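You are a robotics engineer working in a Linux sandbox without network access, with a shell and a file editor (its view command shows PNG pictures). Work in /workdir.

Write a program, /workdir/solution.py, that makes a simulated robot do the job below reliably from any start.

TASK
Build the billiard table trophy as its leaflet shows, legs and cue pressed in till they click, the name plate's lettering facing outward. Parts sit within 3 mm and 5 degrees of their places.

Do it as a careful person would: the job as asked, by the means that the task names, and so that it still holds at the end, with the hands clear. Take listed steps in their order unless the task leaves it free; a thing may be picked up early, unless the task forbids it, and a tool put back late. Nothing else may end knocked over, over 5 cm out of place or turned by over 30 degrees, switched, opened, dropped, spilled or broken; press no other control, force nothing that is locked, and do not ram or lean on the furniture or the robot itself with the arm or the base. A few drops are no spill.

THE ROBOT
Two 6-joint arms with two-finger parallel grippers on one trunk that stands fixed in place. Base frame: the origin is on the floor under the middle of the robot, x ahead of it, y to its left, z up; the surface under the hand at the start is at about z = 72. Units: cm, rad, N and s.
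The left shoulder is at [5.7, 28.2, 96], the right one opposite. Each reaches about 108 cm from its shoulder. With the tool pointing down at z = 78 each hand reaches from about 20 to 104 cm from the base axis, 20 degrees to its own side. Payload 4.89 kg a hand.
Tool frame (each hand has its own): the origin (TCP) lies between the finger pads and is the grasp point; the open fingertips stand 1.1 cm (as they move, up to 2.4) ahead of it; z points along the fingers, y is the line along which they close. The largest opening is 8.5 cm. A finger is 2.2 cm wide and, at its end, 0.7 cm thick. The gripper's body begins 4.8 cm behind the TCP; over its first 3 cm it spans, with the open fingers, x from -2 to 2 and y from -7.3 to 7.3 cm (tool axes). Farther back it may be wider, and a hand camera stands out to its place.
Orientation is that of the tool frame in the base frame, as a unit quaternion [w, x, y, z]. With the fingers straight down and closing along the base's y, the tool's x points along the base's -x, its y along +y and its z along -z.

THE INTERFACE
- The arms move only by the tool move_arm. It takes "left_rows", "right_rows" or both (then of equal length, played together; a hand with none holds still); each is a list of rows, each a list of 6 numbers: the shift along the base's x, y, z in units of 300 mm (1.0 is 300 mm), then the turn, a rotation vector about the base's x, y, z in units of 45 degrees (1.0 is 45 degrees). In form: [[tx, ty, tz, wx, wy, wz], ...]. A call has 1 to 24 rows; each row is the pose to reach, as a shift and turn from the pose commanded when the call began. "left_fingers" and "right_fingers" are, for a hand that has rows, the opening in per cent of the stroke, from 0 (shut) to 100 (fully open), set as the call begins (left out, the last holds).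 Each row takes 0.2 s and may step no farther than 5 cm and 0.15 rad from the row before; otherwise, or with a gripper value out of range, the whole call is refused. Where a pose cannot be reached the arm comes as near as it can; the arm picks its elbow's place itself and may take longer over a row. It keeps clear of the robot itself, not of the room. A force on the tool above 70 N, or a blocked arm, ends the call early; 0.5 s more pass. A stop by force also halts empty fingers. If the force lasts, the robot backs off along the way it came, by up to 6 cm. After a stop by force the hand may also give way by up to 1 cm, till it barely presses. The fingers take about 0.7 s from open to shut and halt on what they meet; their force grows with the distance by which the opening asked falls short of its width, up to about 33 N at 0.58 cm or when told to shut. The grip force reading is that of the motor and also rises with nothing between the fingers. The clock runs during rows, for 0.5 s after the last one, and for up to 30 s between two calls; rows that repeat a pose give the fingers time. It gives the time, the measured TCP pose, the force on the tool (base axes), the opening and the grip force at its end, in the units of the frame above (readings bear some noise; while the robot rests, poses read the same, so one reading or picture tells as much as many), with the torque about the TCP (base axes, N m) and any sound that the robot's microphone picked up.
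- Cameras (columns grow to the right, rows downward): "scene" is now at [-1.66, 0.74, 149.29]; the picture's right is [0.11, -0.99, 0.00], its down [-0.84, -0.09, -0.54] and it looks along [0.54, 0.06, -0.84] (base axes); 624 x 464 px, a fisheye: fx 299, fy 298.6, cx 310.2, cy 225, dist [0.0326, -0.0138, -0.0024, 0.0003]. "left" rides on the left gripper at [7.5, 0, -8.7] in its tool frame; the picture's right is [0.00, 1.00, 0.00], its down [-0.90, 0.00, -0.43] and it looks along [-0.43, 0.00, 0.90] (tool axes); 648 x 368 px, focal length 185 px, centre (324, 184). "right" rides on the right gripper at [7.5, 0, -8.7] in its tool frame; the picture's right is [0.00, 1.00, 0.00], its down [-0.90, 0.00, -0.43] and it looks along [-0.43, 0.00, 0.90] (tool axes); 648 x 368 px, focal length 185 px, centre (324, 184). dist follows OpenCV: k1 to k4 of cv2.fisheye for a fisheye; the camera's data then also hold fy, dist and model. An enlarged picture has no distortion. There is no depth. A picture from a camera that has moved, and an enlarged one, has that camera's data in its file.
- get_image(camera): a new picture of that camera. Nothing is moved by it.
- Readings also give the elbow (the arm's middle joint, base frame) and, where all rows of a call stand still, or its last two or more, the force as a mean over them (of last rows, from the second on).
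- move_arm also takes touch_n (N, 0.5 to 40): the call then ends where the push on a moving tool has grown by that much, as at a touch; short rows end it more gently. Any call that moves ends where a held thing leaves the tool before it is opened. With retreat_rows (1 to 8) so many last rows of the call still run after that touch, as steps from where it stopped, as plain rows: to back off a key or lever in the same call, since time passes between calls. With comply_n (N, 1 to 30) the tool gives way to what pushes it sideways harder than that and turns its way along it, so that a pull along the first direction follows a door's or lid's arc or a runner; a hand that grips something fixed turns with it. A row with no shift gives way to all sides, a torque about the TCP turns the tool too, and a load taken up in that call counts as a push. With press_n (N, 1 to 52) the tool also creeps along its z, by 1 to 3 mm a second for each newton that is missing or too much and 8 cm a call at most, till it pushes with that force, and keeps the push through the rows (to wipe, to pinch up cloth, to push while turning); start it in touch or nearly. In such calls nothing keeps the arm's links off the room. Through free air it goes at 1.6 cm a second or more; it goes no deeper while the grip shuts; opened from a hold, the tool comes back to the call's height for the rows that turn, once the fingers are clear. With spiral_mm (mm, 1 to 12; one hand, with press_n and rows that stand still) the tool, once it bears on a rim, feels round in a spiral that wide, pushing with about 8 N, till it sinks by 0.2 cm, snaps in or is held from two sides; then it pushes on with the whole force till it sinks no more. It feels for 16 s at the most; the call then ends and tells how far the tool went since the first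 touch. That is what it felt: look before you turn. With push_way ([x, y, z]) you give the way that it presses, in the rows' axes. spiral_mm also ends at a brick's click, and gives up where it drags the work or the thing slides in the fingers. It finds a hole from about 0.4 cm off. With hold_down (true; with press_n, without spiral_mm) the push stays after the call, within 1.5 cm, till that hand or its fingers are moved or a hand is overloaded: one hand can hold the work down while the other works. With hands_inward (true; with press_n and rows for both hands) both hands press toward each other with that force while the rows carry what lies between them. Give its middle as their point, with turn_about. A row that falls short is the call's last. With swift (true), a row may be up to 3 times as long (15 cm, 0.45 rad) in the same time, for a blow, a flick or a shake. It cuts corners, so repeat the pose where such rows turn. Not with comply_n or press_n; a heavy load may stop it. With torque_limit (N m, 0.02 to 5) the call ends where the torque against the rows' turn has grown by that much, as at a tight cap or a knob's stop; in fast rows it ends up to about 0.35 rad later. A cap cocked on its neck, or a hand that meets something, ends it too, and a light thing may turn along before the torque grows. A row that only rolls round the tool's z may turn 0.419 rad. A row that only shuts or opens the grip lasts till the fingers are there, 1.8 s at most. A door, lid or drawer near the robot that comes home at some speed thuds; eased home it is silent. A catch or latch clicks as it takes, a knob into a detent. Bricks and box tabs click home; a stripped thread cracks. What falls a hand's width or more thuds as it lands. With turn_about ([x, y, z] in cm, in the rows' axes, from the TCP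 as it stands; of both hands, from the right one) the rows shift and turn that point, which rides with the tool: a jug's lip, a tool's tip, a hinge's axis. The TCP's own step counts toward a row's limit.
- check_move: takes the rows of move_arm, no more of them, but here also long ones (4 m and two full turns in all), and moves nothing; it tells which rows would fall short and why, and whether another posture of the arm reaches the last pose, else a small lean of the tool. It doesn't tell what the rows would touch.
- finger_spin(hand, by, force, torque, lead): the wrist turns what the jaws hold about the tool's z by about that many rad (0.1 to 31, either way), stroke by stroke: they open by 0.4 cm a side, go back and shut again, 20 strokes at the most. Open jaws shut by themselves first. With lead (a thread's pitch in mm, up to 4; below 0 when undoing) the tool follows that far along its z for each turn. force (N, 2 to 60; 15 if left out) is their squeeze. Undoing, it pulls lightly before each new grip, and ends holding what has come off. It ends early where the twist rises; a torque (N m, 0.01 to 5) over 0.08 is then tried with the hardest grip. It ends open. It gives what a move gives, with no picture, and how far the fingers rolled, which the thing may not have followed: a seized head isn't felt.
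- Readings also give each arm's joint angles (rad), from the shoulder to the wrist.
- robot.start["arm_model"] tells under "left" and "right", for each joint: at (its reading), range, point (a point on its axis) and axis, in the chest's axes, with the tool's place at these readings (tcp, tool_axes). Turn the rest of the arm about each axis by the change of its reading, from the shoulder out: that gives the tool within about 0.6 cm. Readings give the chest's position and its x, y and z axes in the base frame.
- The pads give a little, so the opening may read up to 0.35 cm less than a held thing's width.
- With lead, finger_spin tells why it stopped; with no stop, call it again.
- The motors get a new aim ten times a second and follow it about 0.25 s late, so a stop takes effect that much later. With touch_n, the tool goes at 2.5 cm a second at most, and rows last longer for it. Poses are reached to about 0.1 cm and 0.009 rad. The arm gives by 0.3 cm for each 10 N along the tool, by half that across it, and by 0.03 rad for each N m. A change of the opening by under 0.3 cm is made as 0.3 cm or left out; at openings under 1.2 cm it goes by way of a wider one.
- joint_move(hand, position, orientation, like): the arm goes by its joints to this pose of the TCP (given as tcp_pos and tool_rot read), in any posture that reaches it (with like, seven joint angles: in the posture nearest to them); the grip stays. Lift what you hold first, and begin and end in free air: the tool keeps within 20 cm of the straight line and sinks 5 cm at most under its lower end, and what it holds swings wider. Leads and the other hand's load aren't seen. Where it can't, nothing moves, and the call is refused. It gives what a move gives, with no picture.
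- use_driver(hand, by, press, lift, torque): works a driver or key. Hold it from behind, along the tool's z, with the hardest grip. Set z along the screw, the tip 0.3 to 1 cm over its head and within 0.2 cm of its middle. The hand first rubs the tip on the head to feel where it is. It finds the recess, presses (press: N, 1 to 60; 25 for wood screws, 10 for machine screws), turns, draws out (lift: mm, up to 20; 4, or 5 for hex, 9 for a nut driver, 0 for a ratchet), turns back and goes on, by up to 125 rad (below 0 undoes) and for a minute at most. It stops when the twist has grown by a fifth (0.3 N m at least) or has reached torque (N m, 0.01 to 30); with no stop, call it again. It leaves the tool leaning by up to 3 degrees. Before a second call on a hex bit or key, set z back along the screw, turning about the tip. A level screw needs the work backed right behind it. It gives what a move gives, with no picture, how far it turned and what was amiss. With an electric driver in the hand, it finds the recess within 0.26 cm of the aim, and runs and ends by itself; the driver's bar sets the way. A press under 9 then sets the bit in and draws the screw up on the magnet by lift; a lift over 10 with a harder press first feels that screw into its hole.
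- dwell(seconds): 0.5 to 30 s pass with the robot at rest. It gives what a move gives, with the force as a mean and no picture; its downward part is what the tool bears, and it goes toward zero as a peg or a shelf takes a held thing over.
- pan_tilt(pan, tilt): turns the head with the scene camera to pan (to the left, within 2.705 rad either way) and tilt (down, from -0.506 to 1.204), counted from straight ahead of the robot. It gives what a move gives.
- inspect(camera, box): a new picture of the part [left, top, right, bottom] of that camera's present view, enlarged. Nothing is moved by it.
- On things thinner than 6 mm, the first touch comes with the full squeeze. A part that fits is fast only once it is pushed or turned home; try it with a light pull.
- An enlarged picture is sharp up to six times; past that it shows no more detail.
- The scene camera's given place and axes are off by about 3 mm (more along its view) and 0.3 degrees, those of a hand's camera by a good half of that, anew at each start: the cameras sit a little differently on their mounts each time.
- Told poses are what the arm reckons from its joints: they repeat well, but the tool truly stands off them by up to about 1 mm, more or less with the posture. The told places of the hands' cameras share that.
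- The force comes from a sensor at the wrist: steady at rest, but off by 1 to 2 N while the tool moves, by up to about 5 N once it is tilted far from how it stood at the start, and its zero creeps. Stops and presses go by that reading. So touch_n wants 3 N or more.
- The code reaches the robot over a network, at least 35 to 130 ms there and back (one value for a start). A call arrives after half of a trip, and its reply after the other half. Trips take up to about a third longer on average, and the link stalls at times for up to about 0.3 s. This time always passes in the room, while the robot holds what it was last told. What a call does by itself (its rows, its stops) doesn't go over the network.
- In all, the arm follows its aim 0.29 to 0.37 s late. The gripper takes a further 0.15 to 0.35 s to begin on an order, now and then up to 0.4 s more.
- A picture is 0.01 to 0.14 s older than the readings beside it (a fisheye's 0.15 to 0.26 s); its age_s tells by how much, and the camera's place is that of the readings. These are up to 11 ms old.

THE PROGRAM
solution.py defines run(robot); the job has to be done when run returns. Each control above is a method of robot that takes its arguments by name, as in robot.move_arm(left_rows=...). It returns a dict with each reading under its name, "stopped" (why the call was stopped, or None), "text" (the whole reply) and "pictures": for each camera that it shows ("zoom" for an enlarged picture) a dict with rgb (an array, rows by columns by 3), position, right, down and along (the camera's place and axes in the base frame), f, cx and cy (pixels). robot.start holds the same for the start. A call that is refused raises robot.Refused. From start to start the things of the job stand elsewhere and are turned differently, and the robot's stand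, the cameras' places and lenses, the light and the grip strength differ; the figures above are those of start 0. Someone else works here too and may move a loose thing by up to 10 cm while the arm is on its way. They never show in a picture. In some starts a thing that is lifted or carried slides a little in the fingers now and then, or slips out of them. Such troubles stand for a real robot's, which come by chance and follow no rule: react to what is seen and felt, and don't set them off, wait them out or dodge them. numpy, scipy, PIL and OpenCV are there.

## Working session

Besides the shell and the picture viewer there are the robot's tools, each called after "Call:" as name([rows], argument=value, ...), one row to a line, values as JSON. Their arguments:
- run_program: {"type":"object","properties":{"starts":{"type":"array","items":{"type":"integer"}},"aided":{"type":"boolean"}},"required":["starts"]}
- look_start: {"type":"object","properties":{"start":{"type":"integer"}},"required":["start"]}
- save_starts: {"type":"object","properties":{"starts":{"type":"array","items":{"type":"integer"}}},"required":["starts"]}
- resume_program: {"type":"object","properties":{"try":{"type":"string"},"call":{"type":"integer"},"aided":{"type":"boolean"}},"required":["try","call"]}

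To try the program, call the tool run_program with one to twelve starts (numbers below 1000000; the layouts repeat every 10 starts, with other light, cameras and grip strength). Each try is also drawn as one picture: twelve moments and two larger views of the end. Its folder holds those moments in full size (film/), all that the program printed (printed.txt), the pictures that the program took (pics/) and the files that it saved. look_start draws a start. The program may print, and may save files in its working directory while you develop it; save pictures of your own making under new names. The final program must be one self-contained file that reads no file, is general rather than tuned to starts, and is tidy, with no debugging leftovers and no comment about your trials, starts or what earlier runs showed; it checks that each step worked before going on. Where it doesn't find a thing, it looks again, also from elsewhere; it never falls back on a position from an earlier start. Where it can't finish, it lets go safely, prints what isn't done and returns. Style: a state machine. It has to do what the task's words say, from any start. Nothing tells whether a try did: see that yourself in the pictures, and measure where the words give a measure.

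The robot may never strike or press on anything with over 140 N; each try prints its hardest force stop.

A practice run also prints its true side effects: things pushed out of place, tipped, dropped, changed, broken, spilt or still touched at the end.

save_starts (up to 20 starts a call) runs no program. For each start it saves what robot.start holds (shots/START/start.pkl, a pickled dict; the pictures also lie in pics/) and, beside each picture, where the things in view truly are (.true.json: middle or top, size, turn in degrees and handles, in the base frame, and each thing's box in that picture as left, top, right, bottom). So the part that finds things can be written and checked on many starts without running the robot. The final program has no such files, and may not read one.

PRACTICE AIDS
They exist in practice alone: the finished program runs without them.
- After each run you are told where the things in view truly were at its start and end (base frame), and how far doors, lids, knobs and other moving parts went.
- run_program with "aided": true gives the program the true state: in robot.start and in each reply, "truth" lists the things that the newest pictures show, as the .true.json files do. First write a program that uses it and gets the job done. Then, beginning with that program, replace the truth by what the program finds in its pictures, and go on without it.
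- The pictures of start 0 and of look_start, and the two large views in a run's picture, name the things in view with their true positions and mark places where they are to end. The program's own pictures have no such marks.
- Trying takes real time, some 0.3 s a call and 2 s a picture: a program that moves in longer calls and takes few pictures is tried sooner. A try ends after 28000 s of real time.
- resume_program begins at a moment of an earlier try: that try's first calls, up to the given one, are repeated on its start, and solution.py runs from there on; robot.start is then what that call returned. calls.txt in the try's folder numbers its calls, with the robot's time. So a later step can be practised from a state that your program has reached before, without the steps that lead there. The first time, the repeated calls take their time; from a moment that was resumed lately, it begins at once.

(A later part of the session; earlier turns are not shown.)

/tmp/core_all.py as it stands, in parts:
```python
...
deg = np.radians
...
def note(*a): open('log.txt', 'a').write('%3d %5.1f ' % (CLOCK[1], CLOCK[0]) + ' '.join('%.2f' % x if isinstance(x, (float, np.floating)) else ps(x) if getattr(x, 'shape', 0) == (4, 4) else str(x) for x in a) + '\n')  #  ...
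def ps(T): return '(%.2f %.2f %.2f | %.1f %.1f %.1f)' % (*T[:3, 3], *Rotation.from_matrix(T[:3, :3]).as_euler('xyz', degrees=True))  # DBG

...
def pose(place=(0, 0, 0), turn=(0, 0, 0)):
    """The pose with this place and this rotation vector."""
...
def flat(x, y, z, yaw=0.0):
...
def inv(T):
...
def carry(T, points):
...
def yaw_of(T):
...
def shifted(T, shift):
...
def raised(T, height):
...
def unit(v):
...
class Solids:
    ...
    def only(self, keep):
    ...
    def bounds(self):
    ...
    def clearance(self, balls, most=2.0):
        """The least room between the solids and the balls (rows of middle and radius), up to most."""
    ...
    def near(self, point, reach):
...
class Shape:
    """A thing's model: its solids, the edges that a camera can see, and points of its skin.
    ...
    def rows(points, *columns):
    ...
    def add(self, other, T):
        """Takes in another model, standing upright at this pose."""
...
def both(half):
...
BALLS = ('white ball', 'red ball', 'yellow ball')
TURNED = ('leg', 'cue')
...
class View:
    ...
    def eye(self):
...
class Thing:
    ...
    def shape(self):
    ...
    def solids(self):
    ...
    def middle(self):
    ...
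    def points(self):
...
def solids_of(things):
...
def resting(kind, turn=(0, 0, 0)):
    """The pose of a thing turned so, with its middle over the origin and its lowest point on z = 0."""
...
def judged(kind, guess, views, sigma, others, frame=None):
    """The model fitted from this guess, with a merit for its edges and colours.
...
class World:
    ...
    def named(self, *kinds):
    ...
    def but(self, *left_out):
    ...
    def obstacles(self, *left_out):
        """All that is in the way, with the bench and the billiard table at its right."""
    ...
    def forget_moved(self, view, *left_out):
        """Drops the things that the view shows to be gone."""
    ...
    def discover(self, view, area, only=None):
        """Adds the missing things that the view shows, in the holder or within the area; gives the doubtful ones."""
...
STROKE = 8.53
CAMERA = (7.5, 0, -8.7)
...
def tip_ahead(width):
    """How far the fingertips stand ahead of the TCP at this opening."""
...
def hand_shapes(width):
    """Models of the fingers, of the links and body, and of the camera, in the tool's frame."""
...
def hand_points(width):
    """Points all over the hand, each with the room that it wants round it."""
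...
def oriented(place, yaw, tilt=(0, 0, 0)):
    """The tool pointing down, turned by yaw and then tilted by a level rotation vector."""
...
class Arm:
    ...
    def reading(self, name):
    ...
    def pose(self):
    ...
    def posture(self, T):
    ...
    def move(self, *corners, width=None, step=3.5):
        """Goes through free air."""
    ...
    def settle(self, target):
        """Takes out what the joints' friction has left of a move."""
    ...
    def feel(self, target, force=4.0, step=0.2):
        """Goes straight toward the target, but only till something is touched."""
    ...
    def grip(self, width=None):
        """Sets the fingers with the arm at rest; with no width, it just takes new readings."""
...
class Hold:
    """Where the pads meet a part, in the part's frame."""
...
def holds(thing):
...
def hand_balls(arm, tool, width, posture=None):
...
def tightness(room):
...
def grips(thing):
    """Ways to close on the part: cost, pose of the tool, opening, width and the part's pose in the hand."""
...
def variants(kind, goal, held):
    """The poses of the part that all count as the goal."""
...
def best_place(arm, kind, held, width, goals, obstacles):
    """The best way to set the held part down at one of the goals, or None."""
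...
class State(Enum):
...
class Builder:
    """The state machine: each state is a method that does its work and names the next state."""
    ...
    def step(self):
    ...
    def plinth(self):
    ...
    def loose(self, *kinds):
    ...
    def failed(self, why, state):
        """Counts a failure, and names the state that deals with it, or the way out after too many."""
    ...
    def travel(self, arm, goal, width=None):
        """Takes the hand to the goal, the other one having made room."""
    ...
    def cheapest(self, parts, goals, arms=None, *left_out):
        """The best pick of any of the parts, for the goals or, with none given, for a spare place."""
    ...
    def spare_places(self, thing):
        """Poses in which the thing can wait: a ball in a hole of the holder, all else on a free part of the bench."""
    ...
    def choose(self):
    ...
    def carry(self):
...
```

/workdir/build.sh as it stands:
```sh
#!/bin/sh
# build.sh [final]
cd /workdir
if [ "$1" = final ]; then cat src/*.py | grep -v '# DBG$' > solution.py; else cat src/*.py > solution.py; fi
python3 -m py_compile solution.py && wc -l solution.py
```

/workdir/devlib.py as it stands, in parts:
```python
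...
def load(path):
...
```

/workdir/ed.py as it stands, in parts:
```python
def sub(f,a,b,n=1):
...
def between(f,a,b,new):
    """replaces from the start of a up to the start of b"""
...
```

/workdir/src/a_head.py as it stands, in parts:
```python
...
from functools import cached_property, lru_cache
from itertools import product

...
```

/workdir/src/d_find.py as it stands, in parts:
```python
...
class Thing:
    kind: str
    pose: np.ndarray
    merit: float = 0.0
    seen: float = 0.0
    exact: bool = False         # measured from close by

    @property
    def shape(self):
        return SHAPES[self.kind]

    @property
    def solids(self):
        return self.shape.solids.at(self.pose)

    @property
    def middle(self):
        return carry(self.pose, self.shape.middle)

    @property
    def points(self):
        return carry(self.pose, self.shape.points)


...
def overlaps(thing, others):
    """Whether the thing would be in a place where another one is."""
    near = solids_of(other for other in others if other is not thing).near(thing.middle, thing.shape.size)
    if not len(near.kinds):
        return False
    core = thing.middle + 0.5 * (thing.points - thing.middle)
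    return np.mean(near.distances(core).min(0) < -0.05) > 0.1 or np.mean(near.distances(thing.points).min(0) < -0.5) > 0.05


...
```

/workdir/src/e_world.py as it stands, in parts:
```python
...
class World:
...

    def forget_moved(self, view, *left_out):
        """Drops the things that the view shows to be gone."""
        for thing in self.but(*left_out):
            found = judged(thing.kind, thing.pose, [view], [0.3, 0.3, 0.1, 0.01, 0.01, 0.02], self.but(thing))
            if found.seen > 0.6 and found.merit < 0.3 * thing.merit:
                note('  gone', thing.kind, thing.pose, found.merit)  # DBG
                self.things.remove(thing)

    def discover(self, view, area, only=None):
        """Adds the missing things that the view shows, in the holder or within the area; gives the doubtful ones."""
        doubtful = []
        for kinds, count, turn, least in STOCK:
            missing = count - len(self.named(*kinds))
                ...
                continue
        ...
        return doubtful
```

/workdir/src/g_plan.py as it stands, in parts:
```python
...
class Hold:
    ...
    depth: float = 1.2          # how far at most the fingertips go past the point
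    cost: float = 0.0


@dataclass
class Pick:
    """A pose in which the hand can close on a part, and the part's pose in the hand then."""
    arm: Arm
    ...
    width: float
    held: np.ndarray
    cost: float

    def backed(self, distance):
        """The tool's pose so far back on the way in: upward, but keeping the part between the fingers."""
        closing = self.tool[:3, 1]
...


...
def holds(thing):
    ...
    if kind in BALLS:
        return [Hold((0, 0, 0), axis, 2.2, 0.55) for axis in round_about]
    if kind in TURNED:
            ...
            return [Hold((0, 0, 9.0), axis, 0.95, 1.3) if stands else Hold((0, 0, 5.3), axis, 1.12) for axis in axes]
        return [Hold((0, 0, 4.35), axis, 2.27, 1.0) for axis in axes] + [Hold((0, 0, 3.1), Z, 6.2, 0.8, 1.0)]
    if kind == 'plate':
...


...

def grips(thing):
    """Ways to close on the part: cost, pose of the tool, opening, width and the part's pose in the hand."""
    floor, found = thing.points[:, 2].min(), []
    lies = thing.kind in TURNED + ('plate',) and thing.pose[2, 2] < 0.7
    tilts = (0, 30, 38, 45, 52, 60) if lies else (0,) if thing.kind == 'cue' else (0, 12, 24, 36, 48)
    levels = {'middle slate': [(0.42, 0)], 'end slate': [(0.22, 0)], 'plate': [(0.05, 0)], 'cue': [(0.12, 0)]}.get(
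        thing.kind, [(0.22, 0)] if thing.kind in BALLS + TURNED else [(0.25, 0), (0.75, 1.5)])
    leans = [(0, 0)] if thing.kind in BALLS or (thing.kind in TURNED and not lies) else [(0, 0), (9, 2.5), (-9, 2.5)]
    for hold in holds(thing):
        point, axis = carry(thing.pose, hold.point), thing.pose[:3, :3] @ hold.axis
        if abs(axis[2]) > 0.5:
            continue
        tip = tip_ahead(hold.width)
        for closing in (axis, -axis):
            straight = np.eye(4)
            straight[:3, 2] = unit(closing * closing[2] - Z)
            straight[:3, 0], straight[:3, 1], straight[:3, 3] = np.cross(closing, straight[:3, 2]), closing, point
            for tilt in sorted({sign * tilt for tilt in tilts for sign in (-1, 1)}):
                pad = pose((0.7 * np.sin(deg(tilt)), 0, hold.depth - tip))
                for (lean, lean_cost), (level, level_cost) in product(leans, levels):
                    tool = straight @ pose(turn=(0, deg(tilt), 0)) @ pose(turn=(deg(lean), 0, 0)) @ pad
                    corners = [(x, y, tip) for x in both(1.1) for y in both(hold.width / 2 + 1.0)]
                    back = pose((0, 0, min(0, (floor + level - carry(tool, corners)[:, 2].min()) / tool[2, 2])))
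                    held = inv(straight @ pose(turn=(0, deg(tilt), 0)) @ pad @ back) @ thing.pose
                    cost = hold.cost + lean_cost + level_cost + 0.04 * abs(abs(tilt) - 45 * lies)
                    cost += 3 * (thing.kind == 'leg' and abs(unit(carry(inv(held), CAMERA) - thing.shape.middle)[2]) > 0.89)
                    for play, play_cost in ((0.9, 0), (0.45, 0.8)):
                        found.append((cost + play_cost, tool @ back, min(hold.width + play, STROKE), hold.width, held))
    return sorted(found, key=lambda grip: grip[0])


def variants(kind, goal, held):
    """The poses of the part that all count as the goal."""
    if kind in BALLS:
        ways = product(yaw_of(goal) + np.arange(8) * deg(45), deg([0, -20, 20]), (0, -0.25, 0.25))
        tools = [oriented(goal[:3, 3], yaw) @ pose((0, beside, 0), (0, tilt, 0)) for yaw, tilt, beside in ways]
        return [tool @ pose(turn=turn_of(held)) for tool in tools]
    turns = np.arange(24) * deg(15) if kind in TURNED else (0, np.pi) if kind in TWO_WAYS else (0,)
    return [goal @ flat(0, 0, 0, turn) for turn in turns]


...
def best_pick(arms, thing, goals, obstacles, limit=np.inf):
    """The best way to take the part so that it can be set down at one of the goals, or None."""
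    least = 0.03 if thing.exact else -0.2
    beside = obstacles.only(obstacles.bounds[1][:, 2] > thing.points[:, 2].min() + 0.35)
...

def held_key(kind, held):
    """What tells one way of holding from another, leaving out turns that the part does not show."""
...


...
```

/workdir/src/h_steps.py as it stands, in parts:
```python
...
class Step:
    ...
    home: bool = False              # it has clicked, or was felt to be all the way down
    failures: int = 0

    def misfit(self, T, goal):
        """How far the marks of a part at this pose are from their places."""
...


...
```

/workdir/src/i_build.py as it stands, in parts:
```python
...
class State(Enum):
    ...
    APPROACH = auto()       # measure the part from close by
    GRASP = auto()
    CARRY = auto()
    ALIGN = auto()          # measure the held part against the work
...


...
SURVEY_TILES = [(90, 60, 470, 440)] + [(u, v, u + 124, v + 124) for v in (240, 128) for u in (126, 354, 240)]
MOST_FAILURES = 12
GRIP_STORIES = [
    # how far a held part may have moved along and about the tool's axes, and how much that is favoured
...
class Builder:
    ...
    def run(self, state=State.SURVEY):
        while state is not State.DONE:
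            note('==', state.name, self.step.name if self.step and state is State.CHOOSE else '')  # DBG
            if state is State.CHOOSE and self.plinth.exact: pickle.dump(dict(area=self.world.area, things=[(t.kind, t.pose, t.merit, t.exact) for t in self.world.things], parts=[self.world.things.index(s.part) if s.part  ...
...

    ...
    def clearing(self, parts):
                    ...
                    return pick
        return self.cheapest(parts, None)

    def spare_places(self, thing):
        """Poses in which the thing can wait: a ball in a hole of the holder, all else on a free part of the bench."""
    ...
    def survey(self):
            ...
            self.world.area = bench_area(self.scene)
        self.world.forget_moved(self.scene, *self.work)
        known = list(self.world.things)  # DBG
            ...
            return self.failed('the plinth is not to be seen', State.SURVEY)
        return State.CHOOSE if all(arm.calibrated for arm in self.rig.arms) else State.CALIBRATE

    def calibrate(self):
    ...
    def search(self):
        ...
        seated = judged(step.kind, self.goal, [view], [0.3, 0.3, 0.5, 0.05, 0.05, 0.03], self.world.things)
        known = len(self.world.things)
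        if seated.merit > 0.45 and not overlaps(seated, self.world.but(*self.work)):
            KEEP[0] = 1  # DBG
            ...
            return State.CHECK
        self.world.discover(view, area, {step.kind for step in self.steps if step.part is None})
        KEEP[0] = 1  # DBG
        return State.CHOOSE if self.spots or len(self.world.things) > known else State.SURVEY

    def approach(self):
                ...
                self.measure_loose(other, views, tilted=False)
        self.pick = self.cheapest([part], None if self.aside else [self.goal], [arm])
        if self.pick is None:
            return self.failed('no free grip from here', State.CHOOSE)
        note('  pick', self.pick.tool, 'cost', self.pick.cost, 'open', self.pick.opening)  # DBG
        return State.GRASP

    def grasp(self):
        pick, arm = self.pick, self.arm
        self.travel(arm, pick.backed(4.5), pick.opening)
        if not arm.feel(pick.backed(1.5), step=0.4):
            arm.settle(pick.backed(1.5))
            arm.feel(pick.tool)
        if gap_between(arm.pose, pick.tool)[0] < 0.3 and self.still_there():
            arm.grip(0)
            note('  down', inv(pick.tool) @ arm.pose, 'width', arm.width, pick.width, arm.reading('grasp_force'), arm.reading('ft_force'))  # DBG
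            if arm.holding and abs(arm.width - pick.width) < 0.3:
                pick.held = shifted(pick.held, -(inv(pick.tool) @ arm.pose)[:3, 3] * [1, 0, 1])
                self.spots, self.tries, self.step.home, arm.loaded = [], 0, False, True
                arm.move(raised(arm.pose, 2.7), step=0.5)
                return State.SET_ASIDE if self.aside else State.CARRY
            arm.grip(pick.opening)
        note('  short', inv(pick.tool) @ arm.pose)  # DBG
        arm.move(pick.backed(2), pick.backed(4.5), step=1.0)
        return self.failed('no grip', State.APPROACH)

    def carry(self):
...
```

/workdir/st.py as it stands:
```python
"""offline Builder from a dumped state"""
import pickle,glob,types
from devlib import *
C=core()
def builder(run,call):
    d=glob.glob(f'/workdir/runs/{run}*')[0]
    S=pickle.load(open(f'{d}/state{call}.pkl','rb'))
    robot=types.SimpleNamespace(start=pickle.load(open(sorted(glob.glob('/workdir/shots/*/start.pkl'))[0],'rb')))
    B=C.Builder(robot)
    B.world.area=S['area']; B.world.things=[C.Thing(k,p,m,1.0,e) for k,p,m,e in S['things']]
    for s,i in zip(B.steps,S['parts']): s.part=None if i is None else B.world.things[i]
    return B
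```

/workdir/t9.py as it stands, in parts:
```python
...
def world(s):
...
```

```bash
cd /workdir; cat > /tmp/e2.py <<'EOF'
from ed import *
# grips: no lean on wide holds, sideways offsets for round contacts
sub('g',"""    cost: float = 0.0


@dataclass
class Pick:
    \"\"\"A pose in which the hand can close on a part, and the part's pose in the hand then.\"\"\"""","""    cost: float = 0.0
    leeway: float = 0.0         # how far beside the pads' middle the point may lie


@dataclass
class Pick:
    \"\"\"A pose in which the hand can close on a part, and the part's pose in the hand then.

    With a stroke, the fingers are shut and push the part along that way instead.
    \"\"\"""")
sub('g',"""    held: np.ndarray
    cost: float

    def backed""","""    held: np.ndarray
    cost: float
    stroke: np.ndarray = None

    def backed""")
sub('g',"Hold((0, 0, 0), axis, 2.2, 0.55) for","Hold((0, 0, 0), axis, 2.2, 0.55, leeway=0.4) for")
sub('g',"[Hold((0, 0, 3.1), Z, 6.2, 0.8, 1.0)]","[Hold((0, 0, 3.1), Z, 6.2, 0.8, 1.0, 0.45)]")
between('g',"def grips(thing):","def variants(",'''def grips(thing):
    """Ways to close on the part: cost, pose of the tool, opening, width and the part's pose in the hand."""
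    floor, found = thing.points[:, 2].min(), []
    lies = thing.kind in TURNED + ('plate',) and thing.pose[2, 2] < 0.7
    levels = {'middle slate': [(0.42, 0)], 'end slate': [(0.22, 0)], 'plate': [(0.05, 0)], 'cue': [(0.12, 0)]}.get(
        thing.kind, [(0.22, 0)] if thing.kind in BALLS + TURNED else [(0.25, 0), (0.75, 1.5)])
    for hold in holds(thing):
        point, axis = carry(thing.pose, hold.point), thing.pose[:3, :3] @ hold.axis
        if abs(axis[2]) > 0.5:
            continue
        tip = tip_ahead(hold.width)
        raising = lies and not hold.leeway
        tilts = (0, 30, 38, 45, 52, 60) if raising else (0,) if thing.kind == 'cue' else (0, 12, 24, 36, 48)
        sideways = [(0, 0, 0)]          # lean toward a finger, shift along the pads, cost
        if hold.leeway:
            sideways += [(0, shift, 1.0) for shift in both(hold.leeway)]
        elif hold.width < 2.5 and (lies or thing.kind not in TURNED):
            sideways += [(lean, 0, 2.5) for lean in both(9)]
        for closing in (axis, -axis):
            straight = np.eye(4)
            straight[:3, 2] = unit(closing * closing[2] - Z)
            straight[:3, 0], straight[:3, 1], straight[:3, 3] = np.cross(closing, straight[:3, 2]), closing, point
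            for tilt in sorted({sign * tilt for tilt in tilts for sign in (-1, 1)}):
                for (lean, shift, side_cost), (level, level_cost) in product(sideways, levels):
                    pad = pose((0.7 * np.sin(deg(tilt)) + shift, 0, hold.depth - tip))
                    tool = straight @ pose(turn=(0, deg(tilt), 0)) @ pose(turn=(deg(lean), 0, 0)) @ pad
                    corners = [(x, y, tip) for x in both(1.1) for y in both(hold.width / 2 + 1.0)]
                    back = pose((0, 0, min(0, (floor + level - carry(tool, corners)[:, 2].min()) / tool[2, 2])))
                    if hold.leeway and (abs(pad[0, 3]) > 0.65 or hold.depth + back[2, 3] < 0.25):
                        continue
                    held = inv(straight @ pose(turn=(0, deg(tilt), 0)) @ pad @ back) @ thing.pose
                    cost = hold.cost + side_cost + level_cost + 0.04 * abs(abs(tilt) - 45 * raising)
                    cost += 3 * (thing.kind == 'leg' and abs(unit(carry(inv(held), CAMERA) - thing.shape.middle)[2]) > 0.89)
                    for play, play_cost in ((0.9, 0), (0.45, 0.8)):
                        found.append((cost + play_cost, tool @ back, min(hold.width + play, STROKE), hold.width, held))
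    return sorted(found, key=lambda grip: grip[0])


''')
sub('g',"least = 0.03 if thing.exact else -0.2","least = (0.03 if thing.exact else -0.2) + 0.12 * max(0, thing.misses - 1)")
sub('d',"    exact: bool = False         # measured from close by\n","    exact: bool = False         # measured from close by\n    misses: int = 0             # how often the fingers have failed to take it\n")
sub('g',"def held_key(",'''def best_nudge(arms, thing, obstacles, area):
    """The best way to push a hemmed-in part along to where there is room round it, or None."""
    floor, tip = thing.points[:, 2].min(), tip_ahead(0.0)
    beside = obstacles.only(obstacles.bounds[1][:, 2] > floor + 0.35)
    walls = [yaw_of(T) for T in beside.near(thing.middle, thing.shape.size + 2).poses] + list(deg([0, 30, 60]))
    strokes = []
    for yaw in np.add.outer(np.unique(np.round(np.mod(walls, np.pi / 2), 2)), np.arange(4) * np.pi / 2).ravel():
        way = flat(0, 0, 0, yaw)[:3, 0]
        rooms = [beside.clearance(Shape.rows(thing.points + length * way, [0]), 3.5) for length in range(17)]
        for length in range(1, 17):
            if rooms[length] < min(rooms[0], 0) - 0.15 or np.any((thing.middle + length * way)[:2] < area[0] + thing.shape.size + 3):
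                break
            if length > 1 and rooms[length] > rooms[0] - 0.15:
                strokes.append((0.1 * length - rooms[length], yaw, length * way))
    best, fingers = None, hand_shapes(0.0)[0].points
    for (cost, yaw, stroke), arm, spin, tilt in product(sorted(strokes, key=lambda s: s[0]), arms, range(4), (0, -25, 25)):
        if best and best.cost <= cost + 0.02 * abs(tilt):
            continue
        tool = oriented(thing.middle, yaw + spin * np.pi / 2) @ pose(turn=(0, deg(tilt), 0)) @ pose(-tip * Z)
        tool = raised(tool, floor + 0.3 - carry(tool, fingers)[:, 2].min())
        while thing.solids.clearance(Shape.rows(carry(tool, fingers), [0])) < 0.35:
            tool = shifted(tool, -0.25 * unit(stroke))
        path = [shifted(tool, share * stroke) for share in (0, 1, 0.5, 0.25, 0.75)] + [raised(tool, 2.5), raised(tool, 5)]
        postures = [arm.posture(T) for T in path]
        if all(posture.reached for posture in postures) and all(beside.clearance(hand_balls(arm, T, 0.0), 0.6) > 0.15 for T in path):
            cost += 0.02 * abs(tilt) + max(map(strain, postures)) + 0.3 * tightness(beside.clearance(hand_balls(arm, tool, 0.0), 0.6))
            if best is None or cost < best.cost:
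                best = Pick(arm, thing, tool, 0.0, 0.0, np.eye(4), cost, stroke)
    return best


def held_key(''')
# the state machine
sub('i',"    GRASP = auto()\n","    NUDGE = auto()          # push a hemmed-in part to where it can be gripped\n    GRASP = auto()\n")
sub('i',"MOST_FAILURES = 12\n","MOST_FAILURES, MOST_STATES = 14, 160        # for one part\n")
sub('i',"""        return self.cheapest(parts, None)

""","""        return self.cheapest(parts, None) or next(filter(None, map(self.nudging, parts)), None)

    def nudging(self, part, arms=None):
        return None if part.kind in BALLS else best_nudge(arms or self.rig.arms, part, self.world.obstacles(part), self.world.area)

""")
sub('i',"""        self.pick = self.cheapest([part], None if self.aside else [self.goal], [arm])
        if self.pick is None:
            return self.failed('no free grip from here', State.CHOOSE)
        note('  pick', self.pick.tool, 'cost', self.pick.cost, 'open', self.pick.opening)  # DBG
        return State.GRASP
""","""        self.pick = self.cheapest([part], None if self.aside else [self.goal], [arm])
        if self.pick is None and pick.stroke is not None:
            self.pick = self.nudging(part, [arm])
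        if self.pick is None:
            return self.failed('no free grip from here', State.CHOOSE)
        note('  pick', self.pick.tool, 'cost', self.pick.cost, 'open', self.pick.opening, self.pick.stroke)  # DBG
        return State.GRASP if self.pick.stroke is None else State.NUDGE

    def nudge(self):
        pick, arm, part = self.pick, self.arm, self.part
        self.travel(arm, pick.backed(5), 0)
        arm.settle(pick.backed(5))
        if not arm.feel(pick.tool):
            arm.feel(shifted(pick.tool, pick.stroke), 5, 0.3)
        gone = (arm.pose[:3, 3] - pick.tool[:3, 3]) * [1, 1, 0]
        note('  nudged', gone, arm.pose[2, 3] - pick.tool[2, 3], arm.reading('ft_force'))  # DBG
        clear = shifted(arm.pose, -0.4 * gone / max(np.linalg.norm(gone), 0.4))
        arm.move(clear, raised(clear, 5), step=0.6)
        self.world.things.remove(part)
        self.spots = [part.middle + gone]
        return State.SEARCH
""")
sub('i',"""        arm.move(pick.backed(2), pick.backed(4.5), step=1.0)
""","""        arm.move(pick.backed(2), pick.backed(4.5), step=1.0)
        self.part.misses += 1
""")
sub('i',"""        while state is not State.DONE:
""","""        while state is not State.DONE and (self.step or self.steps[-1]).states < MOST_STATES:
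            (self.step or self.steps[-1]).states += 1
""")
sub('h',"    failures: int = 0\n","    failures: int = 0\n    states: int = 0                 # how many the machine has gone through for it\n")
sub('i',"        return State.CHOOSE if self.spots or len(self.world.things) > known else State.SURVEY\n","        return State.CHOOSE\n")
sub('i',"        known = len(self.world.things)\n","")
sub('i',"        self.world.discover(view, area, {","        self.world.forget_moved(view, self.loose())\n        self.world.discover(view, area, {")
sub('i',"self.world.forget_moved(self.scene, *self.work)","self.world.forget_moved(self.scene, self.world.but(*self.work))")
between('e',"    def forget_moved(self","    def discover(",'''    def forget_moved(self, view, things):
        """Drops those of the things that the view does not show where they were."""
        for thing in things:
            found = judged(thing.kind, thing.pose, [view], [0.3, 0.3, 0.1, 0.01, 0.01, 0.02], self.but(thing))
            if found.seen > 0.6 and found.merit < (0.55 if thing.shape.size < 10 else 0.3) * thing.merit:
                note('  gone', thing.kind, thing.pose, found.merit)  # DBG
                self.things.remove(thing)

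''')
EOF
PYTHONPATH=. python3 /tmp/e2.py; ./build.sh; ls /tmp/w?.pkl; cat t9.py | head -40; ls runs/017_start[567]/state*
```

```text
2098 solution.py
/tmp/w0.pkl
/tmp/w1.pkl
/tmp/w2.pkl
/tmp/w3.pkl
/tmp/w4.pkl
/tmp/w5.pkl
/tmp/w6.pkl
/tmp/w7.pkl
/tmp/w8.pkl
/tmp/w9.pkl
import sys,time,pickle
from devlib import *
C=core()
def scene(s):
    fs=sorted(glob.glob(f'runs/005_start{s}/pics/*zoom.png')) if s<10 else sorted(glob.glob('runs/008_start2/pics/*zoom.png'))[6::-1]
    b=C.bench_colour(load(f'runs/005_start{s%10 if s<10 else 2}/pics/000_scene.png')['rgb'])
    return C.View(C.merged([load(f) for f in fs],1400),b)
def world(s):
    w=C.World(); w.area,th=pickle.load(open(f'/tmp/w{s}.pkl','rb')); w.things=[C.Thing(*t) for t in th]; return w
if __name__=='__main__':
  for s in map(int,sys.argv[1:]):
    t0=time.time(); v=scene(s); w=C.World(); w.area=C.bench_area(v); w.discover(v,w.area); line='%.0fs'%(time.time()-t0)
    for kinds,n,_,_ in C.STOCK:
        line+=' %s:'%(kinds[0][:2]+kinds[0][-1:])+','.join(['%.0f'%(100*g.merit) for g in w.named(*kinds)]+['X']*(n-len(w.named(*kinds))))
    for t in truth(s%10):
        k,T=true_pose(C,t); m=np.array(t['centre'])
        if min([np.linalg.norm(g.middle-m) for g in w.named(k)]+[99])>1.3: line+=' MISS %s %s'%(k,m)
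    print(s,line[:420]); pickle.dump((w.area,[(t.kind,t.pose,t.merit) for t in w.things]),open(f'/tmp/w{s}.pkl','wb'))
    stack([[overlay(C,v,[(t.shape,t.pose) for t in w.things],1,20)]],f'/tmp/d{s}.png')
runs/017_start5/state107.pkl
runs/017_start5/state150.pkl
runs/017_start5/state163.pkl
runs/017_start5/state198.pkl
runs/017_start5/state221.pkl
runs/017_start5/state248.pkl
runs/017_start5/state275.pkl
runs/017_start5/state29.pkl
runs/017_start5/state328.pkl
runs/017_start5/state339.pkl
runs/017_start5/state349.pkl
runs/017_start5/state359.pkl
runs/017_start5/state369.pkl
runs/017_start5/state379.pkl
runs/017_start5/state389.pkl
runs/017_start5/state399.pkl
runs/017_start5/state72.pkl
runs/017_start6/state106.pkl
runs/017_start6/state142.pkl
runs/017_start6/state177.pkl
runs/017_start6/state187.pkl
runs/017_start6/state190.pkl
runs/017_start6/state200.pkl
runs/017_start6/state203.pkl
runs/017_start6/state213.pkl
runs/017_start6/state216.pkl
runs/017_start6/state226.pkl
runs/017_start6/state28.pkl
runs/017_start6/state67.pkl
runs/017_start7/state137.pkl
runs/017_start7/state168.pkl
runs/017_start7/state207.pkl
runs/017_start7/state210.pkl
runs/017_start7/state222.pkl
runs/017_start7/state227.pkl
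runs/017_start7/state239.pkl
runs/017_start7/state244.pkl
runs/017_start7/state256.pkl
runs/017_start7/state261.pkl
runs/017_start7/state273.pkl
runs/017_start7/state278.pkl
runs/017_start7/state28.pkl
runs/017_start7/state290.pkl
runs/017_start7/state295.pkl
runs/017_start7/state307.pkl
runs/017_start7/state71.pkl
runs/017_start7/state98.pkl
```

```bash
cd /workdir; cat > sim.py <<'EOF'
"""sim.py layout[:seed] ... : planner-only dry run (parts are teleported)"""
import sys,time,pickle,os
from st import *
C.note=lambda *a:None
COUNT={'leg':4,'beam':2,'end slate':2,'middle slate':1,'short rail':2,'long rail':2,'white ball':1,'red ball':1,'yellow ball':1}
def make(s,seed):
    robot=types.SimpleNamespace(start=pickle.load(open(sorted(glob.glob('/workdir/shots/*/start.pkl'))[0],'rb')))
    B=C.Builder(robot); B.world.area,th=pickle.load(open(f'/workdir/v/w{s}.pkl','rb'))
    B.world.things=[C.Thing(k,p,m,1.0,True) for k,p,m in th]
    rng=np.random.default_rng(1000*s+seed)
    if seed:
        B.world.things=[t for t in B.world.things if t.kind not in COUNT or rng.random()>(0.8 if t.kind in C.BALLS+('leg',) else 0.3)]
    for k,n in COUNT.items():
        while len(B.world.named(k))<n:
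            c=B.plinth.middle; x,y=c[0]+rng.uniform(-27,27),c[1]+rng.uniform(-34,40)
            t=C.Thing(k,C.flat(x,y,72,rng.uniform(-np.pi,np.pi))@C.resting(k,C.LYING if k=='leg' else C.UPRIGHT),0.9,1.0,True)
            if (t.points[:,:2]>B.world.area[0]+2).all() and C.solids_of(B.world.things).clearance(C.Shape.rows(np.vstack([t.points,t.points+3*C.Z]),[0]))>0.05: B.world.things.append(t)
    return B
def play(B,verbose=False):
    out=[]; B.failed=lambda why,state:state
    while B.step:
        for attempt in range(5):
            t0=time.time(); st=B.choose(); dt=time.time()-t0
            if st is not C.State.APPROACH: return out+['STUCK %s %s'%(B.step.name,np.round(B.spots,1).tolist())]
            p=B.pick; tag='%s%s'%(p.thing.kind,np.round(p.thing.middle[:2]).astype(int))
            if dt>8: out.append('slow%.0f'%dt)
            if verbose: print(B.step.name,tag,p.arm.name,C.ps(p.tool),'cost %.1f'%p.cost,'w',p.width,'aside',B.aside,p.stroke,'%.1fs'%dt)
            if p.stroke is not None: p.thing.pose=C.shifted(p.thing.pose,p.stroke); out.append('nudge %s %.0f'%(tag,np.linalg.norm(p.stroke)))
            elif B.aside:
                pl=C.best_place(p.arm,p.thing.kind,p.held,p.width,B.spare_places(p.thing),B.world.obstacles(p.thing)); p.thing.pose=pl.goal; out.append('aside %s%s'%(tag,'!' if p.width==6.2 else ''))
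            else:
                if p.cost>7: out.append('dear %s %.0f'%(tag,p.cost))
                p.thing.pose=B.goal; B.step.part=p.thing; break
        else: return out+['LOOP '+B.step.name]
    return out
if __name__=='__main__':
    for a in sys.argv[1:]:
        if a=='-v': continue
        s,seed=(list(map(int,a.split(':')))+[0])[:2]; t0=time.time()
        print(a,'; '.join(play(make(s,seed),'-v' in sys.argv)),'(%.0fs)'%(time.time()-t0),flush=True)
EOF
cp /tmp/w?.pkl v/; export OMP_NUM_THREADS=1; (python3 sim.py 0 1 2 3 4 > /tmp/a.txt 2>&1 &  python3 sim.py 5 6 7 8 9 > /tmp/b.txt 2>&1; wait); cat /tmp/a.txt /tmp/b.txt
```

```text
0  (13s)
1 aside leg[89 22]; aside leg[91 32]! (19s)
2 aside red ball[84 -5]; dear white ball[108  71] 9 (9s)
3 dear leg[90  1] 7; aside red ball[87 12] (12s)
4 STUCK front right leg [[92.9, 27.4, 73.1]] (12s)
5  (11s)
6 aside leg[64 15]!; aside white ball[82 -9] (18s)
7 aside leg[91 21]!; nudge leg[66  8] 12 (20s)
8 aside red ball[83  2] (13s)
9  (15s)
```

```bash
cd /workdir; cat >> sim.py <<'EOF'
def draw(B,centre,half=22,s=14,pick=None):
    im=np.full((2*half*s,2*half*s,3),235,np.uint8)
    def px(P): return np.column_stack([(centre[1]+half-P[:,1])*s,(centre[0]+half-P[:,0])*s]).astype(int)
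    rows=np.vstack([t.points for t in B.world.things]); rows=rows[np.argsort(rows[:,2])]
    for (u,v),z in zip(px(rows),rows[:,2]):
        c=cv2.applyColorMap(np.uint8([[min(255,(z-72)*22)]]),cv2.COLORMAP_JET)[0,0]; cv2.circle(im,(int(u),int(v)),2,c.tolist(),-1)
    if pick is not None:
        for u,v in px(C.carry(pick.tool,C.hand_points(round(pick.opening,1))[:,:3])): cv2.circle(im,(int(u),int(v)),1,(0,0,0),-1)
    return im
EOF
python3 - <<'EOF'
from sim import *
ims=[]
B=make(4,0); print(play(B)); B=make(4,0)
print([(t.kind,C.ps(t.pose)) for t in B.world.things if t.kind in('leg','leaflet','cue','score board')])
ims.append(draw(B,(92,27)))
B=builder('016_start4',173);print([(t.kind,C.ps(t.pose)) for t in B.world.things if t.kind in('leg','leaflet','cue','score board')]); ims.append(draw(B,(92,27)))
cv2.imwrite('/tmp/m.png',np.hstack(ims))
EOF
```

```text
['STUCK front right leg [[92.9, 27.4, 73.1]]']
[('leaflet', '(97.15 -1.30 71.95 | -0.1 -0.0 -88.8)'), ('leaflet', '(98.26 4.37 71.69 | 0.0 0.0 -88.7)'), ('score board', '(87.32 43.87 72.03 | 0.0 0.1 -86.7)'), ('leg', '(52.45 7.20 73.08 | 0.0 89.0 -86.9)'), ('leg', '(51.34 10.21 73.05 | -0.0 89.0 88.6)'), ('leg', '(54.68 20.55 73.06 | -0.2 89.0 89.6)'), ('leg', '(91.05 24.88 73.06 | -0.1 89.0 53.9)'), ('cue', '(88.96 29.02 72.46 | 0.3 0.5 -89.8)')]
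[('leaflet', '(97.65 -1.61 71.74 | -0.0 0.0 -88.5)'), ('leaflet', '(97.77 66.10 71.90 | -0.1 -0.2 -90.2)'), ('score board', '(87.57 43.20 71.99 | -0.2 0.8 93.8)'), ('leg', '(70.94 6.25 73.35 | -0.0 0.0 -88.7)'), ('leg', '(79.74 6.44 73.35 | -0.0 0.0 -88.7)'), ('cue', '(89.72 28.67 72.44 | 0.1 0.2 -89.8)'), ('leg', '(80.04 -6.75 73.35 | -0.0 0.0 -88.7)'), ('leg', '(93.21 25.29 73.03 | 0.0 89.0 62.0)')]
```

View /tmp/m.png

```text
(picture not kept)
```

```bash
cd /workdir; cat > /tmp/e3.py <<'EOF'
from ed import *
sub('d',"""    near = solids_of(other for other in others if other is not thing).near(thing.middle, thing.shape.size)
""","""    if thing.kind == 'leaflet' and any(o.kind == thing.kind and np.linalg.norm(o.middle - thing.middle) < 35 for o in others):
        return True
    near = solids_of(other for other in others if other is not thing).near(thing.middle, thing.shape.size)
""")
EOF
PYTHONPATH=. python3 /tmp/e3.py; ./build.sh
python3 - <<'EOF'
import pickle,glob,numpy as np
src={0:'016_start0',1:'016_start1',2:'016_start2',3:'012_start3',4:'016_start4',5:'017_start5',6:'017_start6',7:'017_start7',8:'017_start8'}
for s,r in src.items():
    f=min(glob.glob(f'runs/{r}/state*.pkl'),key=lambda f:int(f.split('state')[-1][:-4])); S=pickle.load(open(f,'rb'))
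    pickle.dump((S['area'],[(k,p,m) for k,p,m,e in S['things']]),open(f'v/w{s}.pkl','wb'))
    print(s,S['area'][0],len(S['things']),[np.round(p[:2,3]).tolist() for k,p,m,e in S['things'] if k=='leaflet'])
EOF
export OMP_NUM_THREADS=1; (timeout 550 python3 sim.py 4 {0..4}:{1..4} > /tmp/a.txt 2>&1 &  timeout 550 python3 sim.py {5..9}:{1..4} > /tmp/b.txt 2>&1; wait); cat /tmp/a.txt /tmp/b.txt | cut -c1-220
```

```text
2100 solution.py
0 [ 31. -26.] 30 [[93.0, 10.0], [95.0, 77.0]]
1 [ 30. -32.] 31 [[97.0, 4.0], [95.0, 72.0]]
2 [ 27. -37.] 31 [[90.0, 67.0], [89.0, 9.0]]
3 [ 32. -31.] 31 [[96.0, 1.0], [94.0, 72.0]]
4 [ 33. -37.] 28 [[98.0, -2.0], [98.0, 66.0]]
5 [ 41. -27.] 31 [[103.0, 10.0], [104.0, 76.0]]
6 [ 31. -37.] 28 [[94.0, 67.0], [93.0, -1.0]]
7 [ 31. -42.] 28 [[94.0, -5.0], [93.0, 61.0]]
8 [ 31. -32.] 29 [[95.0, 4.0], [95.0, 72.0]]
4 slow10; nudge leg[94 27] 2; slow10; nudge leg[94 29] 2; slow10; nudge leg[94 27] 2; slow11; nudge leg[94 29] 2; slow10; nudge leg[94 27] 2; LOOP front right leg (52s)
0:1  (13s)
0:2 aside leg[91 34] (14s)
0:3 dear short rail[ 64 -22] 9 (13s)
0:4  (12s)
1:1  (13s)
1:2 aside leg[90 22]; aside leg[ 58 -27] (19s)
1:3 aside leg[79  8]; slow13; nudge end slate[91 40] 2; slow12; nudge end slate[91 42] 2; slow11; nudge end slate[91 44] 2 (53s)
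1:4 aside leg[92 32]! (15s)
2:1 aside leg[ 83 -30] (15s)
2:2 aside long rail[ 64 -26]; aside red ball[84 -5] (16s)
2:3  (17s)
2:4 dear leg[43 11] 8 (12s)
3:1  (12s)
3:2 aside leg[ 82 -10] (13s)
3:3  (14s)
3:4 dear leg[90  0] 7; aside red ball[86 12] (15s)
4:1 aside long rail[57 -2]; aside leg[98 29] (14s)
4:2 slow13; nudge leg[94 27] 2; slow13; nudge leg[94 29] 2; slow13; nudge leg[94 27] 2; slow12; nudge leg[94 29] 2; slow13; nudge leg[94 27] 2; LOOP front right leg (65s)
4:3 aside leg[92 -6]; aside leg[ 69 -31]! (22s)
4:4 aside beam[51 21]; dear white ball[99 20] 9 (9s)
5:1 dear leg[106 -13] 9; aside leg[100  25]!; aside leg[101   6]!; nudge middle slate[77 -5] 14; dear short rail[ 95 -10] 7; dear white ball[103  37] 9 (14s)
5:2 aside leg[81 -9]; aside leg[102  -6]!; dear short rail[ 95 -10] 7 (14s)
5:3 aside beam[54 33]; aside leg[90 -2]!; STUCK right slate [[103.7, 43.3, 72.4]] (13s)
5:4 aside leg[102  49]!; aside end slate[91 17]; dear short rail[ 95 -10] 7 (16s)
6:1 aside leg[91 34]; aside leg[64 15]!; aside white ball[82 -9] (18s)
6:2  (14s)
6:3 dear leg[80  2] 9; aside white ball[82 -9] (14s)
6:4 aside leg[94 35]! (16s)
7:1  (14s)
7:2  (13s)
7:3 aside leg[93 -2]! (15s)
7:4 aside beam[ 65 -29]; aside leg[92 22]! (18s)
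8:1 aside leg[ 89 -26]! (16s)
8:2 aside beam[ 54 -20]; aside leg[55 33]! (22s)
8:3  (12s)
8:4 aside long rail[ 73 -18] (14s)
9:1 aside short rail[ 97 -23] (11s)
9:2 aside leg[103  31]! (12s)
9:3 nudge leg[88 18] 2; nudge leg[90 18] 2; aside end slate[94 13]; dear leg[92 18] 8 (17s)
9:4 aside leg[99 19]; aside leg[100 -18]! (16s)
```

```bash
cd /workdir; cat > /tmp/e4.py <<'EOF'
from ed import *
between('g',"def best_nudge(","def held_key(",'''def strokes(arms, thing, beside, area):
    """For each way in which the part can be pushed: its yaw, and for each cm of it how hemmed in the part is there."""
    def hemmed(shift):
        middle = thing.middle + shift
        above = np.array([(*middle + height * Z, radius) for height, radius in ((7, 5.5), (13, 8))])
        stretch = min(arm.posture(oriented(middle + 2 * Z, 0)).stretch for arm in arms)
        return 0.3 * max(0, stretch - 77) - beside.clearance(above, 3.0)

    walls = [yaw_of(T) for T in beside.near(thing.middle, thing.shape.size + 2).poses] + list(deg([0, 30, 60]))
    for yaw in np.add.outer(np.unique(np.round(np.mod(walls, np.pi / 2), 2)), np.arange(4) * np.pi / 2).ravel():
        rooms, costs = [], []
        for shift in np.arange(17)[:, None] * flat(0, 0, 0, yaw)[:3, 0]:
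            rooms.append(beside.clearance(Shape.rows(thing.points + shift, [0]), 3.0))
            if rooms[-1] < min(rooms[0], 0) - 0.15 or np.any(((thing.points + shift)[:, :2] < area[0] + 4) & (shift[:2] < 0)):
                break
            costs.append(hemmed(shift) - rooms[-1] + 0.1 * len(costs))
        yield yaw, np.array(costs) - costs[0]


def best_nudge(arms, thing, obstacles, area):
    """The best way to push a hemmed-in part along to where there is room round it, or None."""
    floor, fingers, best = thing.points[:, 2].min(), hand_shapes(0.0)[0].points, None
    beside = obstacles.only(obstacles.bounds[1][:, 2] > floor + 0.35)
    ways = sorted(strokes(arms, thing, beside, area), key=lambda way: way[1].min())
    for (yaw, costs), tilt, spin, arm in product(ways, (0, -20, 20, -38, 38), np.arange(8) * deg(45), arms):
        if costs.min() + 0.02 * abs(tilt) >= (best.cost if best else -0.2):
            continue
        way = flat(0, 0, 0, yaw)[:3, 0]
        tool = oriented(thing.middle, yaw + spin) @ pose(turn=(0, deg(tilt), 0)) @ pose(-tip_ahead(0.0) * Z)
        tool = raised(tool, floor + 0.3 - carry(tool, fingers)[:, 2].min())
        if not arm.posture(tool).reached:
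            continue
        while thing.solids.clearance(Shape.rows(carry(tool, fingers), [0])) < 0.35:
            tool = shifted(tool, -0.3 * way)
        path = [raised(tool, 5), raised(tool, 2.5)] + [shifted(tool, length * way) for length in range(costs.argmin() + 1)]
        free = list(takewhile(lambda T: arm.posture(T).reached and beside.clearance(hand_balls(arm, T, 0.0), 0.3) > 0.15, path))
        if len(free) > 4:
            length = 2 + costs[2:len(free) - 2].argmin()
            cost = costs[length] + 0.02 * abs(tilt) + 0.3 * abs(np.sin(2 * spin))
            if cost < (best.cost if best else -0.2):
                best = Pick(arm, thing, tool, 0.0, 0.0, np.eye(4), cost, (length + 0.3) * way)
    return best


''')
sub('a',"from itertools import product","from itertools import product, takewhile")
sub('g',"""        return [Hold((0, 0, 4.35), axis, 2.27, 1.0) for axis in axes] + [Hold((0, 0, 3.1), Z, 6.2, 0.8, 1.0, 0.45)]
""","""        others = [] if stands else [Hold((0, 0, 3.4), axes[0], 2.27, 1.0, 1.5), Hold((0, 0, 3.1), Z, 6.2, 0.8, 2.5, 0.45)]
        return [Hold((0, 0, 4.35), axis, 2.27, 1.0) for axis in axes] + others
""")
EOF
PYTHONPATH=. python3 /tmp/e4.py; ./build.sh; export OMP_NUM_THREADS=1; (timeout 250 python3 sim.py 4 -v 2>&1 | grep leg > /tmp/a.txt & timeout 250 python3 sim.py 4:2 1:3 5:3 9:3 7 6 > /tmp/b.txt 2>&1; wait); cat /tmp/a.txt /tmp/b.txt | cut -c1-220
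```

```text
2114 solution.py
rear left leg leg[55 23] left (55.49 25.51 74.72 | 180.0 -45.0 -90.4) cost 0.4 w 2.27 aside False None 0.2s
rear right leg leg[52 13] left (52.26 15.14 74.70 | -180.0 -45.0 -91.4) cost 0.6 w 2.27 aside False None 0.1s
front left leg leg[53  4] left (53.53 1.70 74.72 | 180.0 -45.0 93.0) cost 0.9 w 2.27 aside False None 0.1s
4 STUCK front right leg [[93.9, 27.3, 73.1]] (4s)
4:2 STUCK front right leg [[93.9, 27.3, 73.1]] (4s)
1:3 dear leg[79  8] 8; nudge end slate[91 40] 5 (16s)
5:3 dear leg[54 41] 8; aside leg[90 -2]!; STUCK right slate [[103.7, 43.3, 72.4]] (6s)
9:3 nudge leg[88 18] 4; aside end slate[94 13]; dear leg[92 18] 8 (15s)
7 slow8; aside leg[86  9]; aside leg[92 22]; nudge leg[66  9] 12 (29s)
6 aside leg[64 15]!; aside white ball[82 -9] (17s)
```

```bash
cd /workdir; cat > t21.py <<'EOF'
from sim import *
B=make(4,0); play(B); B=make(4,0)
leg=max(B.world.named('leg'),key=lambda t:t.middle[0]); arm=B.rig.arms[0]
print(C.ps(leg.pose),[(t.kind,C.ps(t.pose)) for t in B.world.named('cue','holder','score board')])
rows=[]
for cost,tool,opening,width,held in C.grips(leg):
    if opening-width>0.5: continue
    p=C.Pick(arm,leg,tool,opening,width,held,0); way=[p.backed(d) for d in (0,2,4.5)]
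    st=max(arm.posture(T).stretch for T in way); sp=arm.posture(tool).spin
    cl={t.kind:min(t.solids.clearance(C.hand_balls(arm,T,opening)) for T in way) for t in B.world.but(leg)}
    cl={}
    for t in B.world.but(leg): cl[t.kind]=min(cl.get(t.kind,9),min(t.solids.clearance(C.hand_balls(arm,T,opening)) for T in way))
    rows.append((min(min(cl.values()),81.1-st),C.ps(tool),width,round(st,1),round(sp,2),{k:round(v,2) for k,v in cl.items() if v<0.5}))
for r in sorted(rows,key=lambda r:-r[0])[:12]: print('%.2f'%r[0],*r[1:])
obst=B.world.obstacles(leg); beside=obst.only(obst.bounds[1][:,2]>72.35)
for yaw,c in C.strokes(B.rig.arms,leg,beside,B.world.area): print(round(np.degrees(yaw)),np.round(c,1))
EOF
python3 t21.py | sed 's/np.float64//g'
```

```text
(95.90 29.66 73.06 | -0.0 89.0 -130.3) [('holder', '(77.89 23.60 71.92 | -0.3 -0.1 -89.8)'), ('score board', '(87.57 43.20 71.99 | -0.2 0.8 93.8)'), ('cue', '(89.72 28.67 72.44 | 0.1 0.2 -89.8)')]
-0.02 (93.16 25.95 74.76 | -171.0 -52.0 49.7) 2.27 74.6 -2.11 {'holder': (-0.0), 'cue': (-0.02)}
-0.22 (93.12 25.94 74.53 | -171.0 -60.0 49.7) 2.27 75.0 -2.16 {'holder': (-0.22), 'cue': (0.28), 'plate': (0.27)}
-0.29 (93.24 26.02 74.92 | -171.0 -45.0 49.7) 2.27 75.0 -2.1 {'holder': (0.05), 'cue': (-0.29)}
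-0.29 (93.24 26.02 74.92 | 171.0 45.0 -130.3) 2.27 75.0 1.05 {'holder': (0.05), 'cue': (-0.29)}
-0.29 (92.63 25.31 74.92 | -171.0 -45.0 49.7) 2.27 74.6 -2.08 {'holder': (-0.29), 'cue': (0.45)}
-0.29 (92.63 25.31 74.92 | 171.0 45.0 -130.3) 2.27 74.6 1.06 {'holder': (-0.29), 'cue': (0.45)}
-0.32 (92.73 25.41 75.04 | -171.0 -38.0 49.7) 2.27 75.3 -2.08 {'holder': (-0.32), 'cue': (0.05)}
-0.32 (92.73 25.41 75.04 | 171.0 38.0 -130.3) 2.27 75.3 1.06 {'holder': (-0.32), 'cue': (0.05)}
-0.36 (92.52 25.25 74.53 | -171.0 -60.0 49.7) 2.27 74.7 -2.14 {'holder': (-0.36), 'plate': (-0.24)}
-0.37 (92.86 25.56 75.13 | -171.0 -30.0 49.7) 2.27 76.4 -2.09 {'holder': (-0.37), 'cue': (-0.31)}
-0.37 (92.86 25.56 75.13 | 171.0 30.0 -130.3) 2.27 76.4 1.05 {'holder': (-0.37), 'cue': (-0.31)}
-0.37 (92.53 25.68 74.71 | 180.0 -45.0 49.7) 2.27 71.3 -2.23 {'holder': (-0.37), 'cue': (-0.29)}
0 [ 0.  -1.6 -3.1 -4.4 -5.  -5.6 -5.2 -4.4 -3.7 -3.  -2.4 -1.9 -1.5 -1.2 -0.9 -0.8 -0.7]
90 [ 0.   0.2  0.3  0.  -0.4 -1.  -1.7 -2.2 -1.9 -1.9 -1.9 -2.  -2.  -2.1 -2.1 -2.1 -2.1]
180 [0.]
270 [ 0.  -0.2 -0.6 -1.1 -1.7 -2.4 -2.8]
30 [ 0.  -1.3 -2.6 -4.  -4.6 -5.2 -5.8 -6.4 -6.9 -6.5 -6.2 -5.8 -5.5 -5.1 -4.7 -3.8 -3.1]
120 [0.]
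210 [0.]
300 [ 0.  -1.  -2.  -3.1 -4.2 -4.4 -2.4 -0.5  0.9  1.8  2.5  3.2  3.9  4.6  5.1  5.4  5.8]
60 [ 0.  -0.6 -1.4 -2.3 -3.3 -4.4 -5.2 -5.8 -6.5 -6.8 -7.  -6.1 -4.9 -3.7 -2.5 -1.3 -0.2]
150 [0.]
240 [0.]
330 [ 0.  -1.5 -2.9 -4.4 -5.1 -4.7 -2.9 -1.1  0.5  1.7  2.6  3.2  4.1  5.2  6.   6.1  5.7]
```

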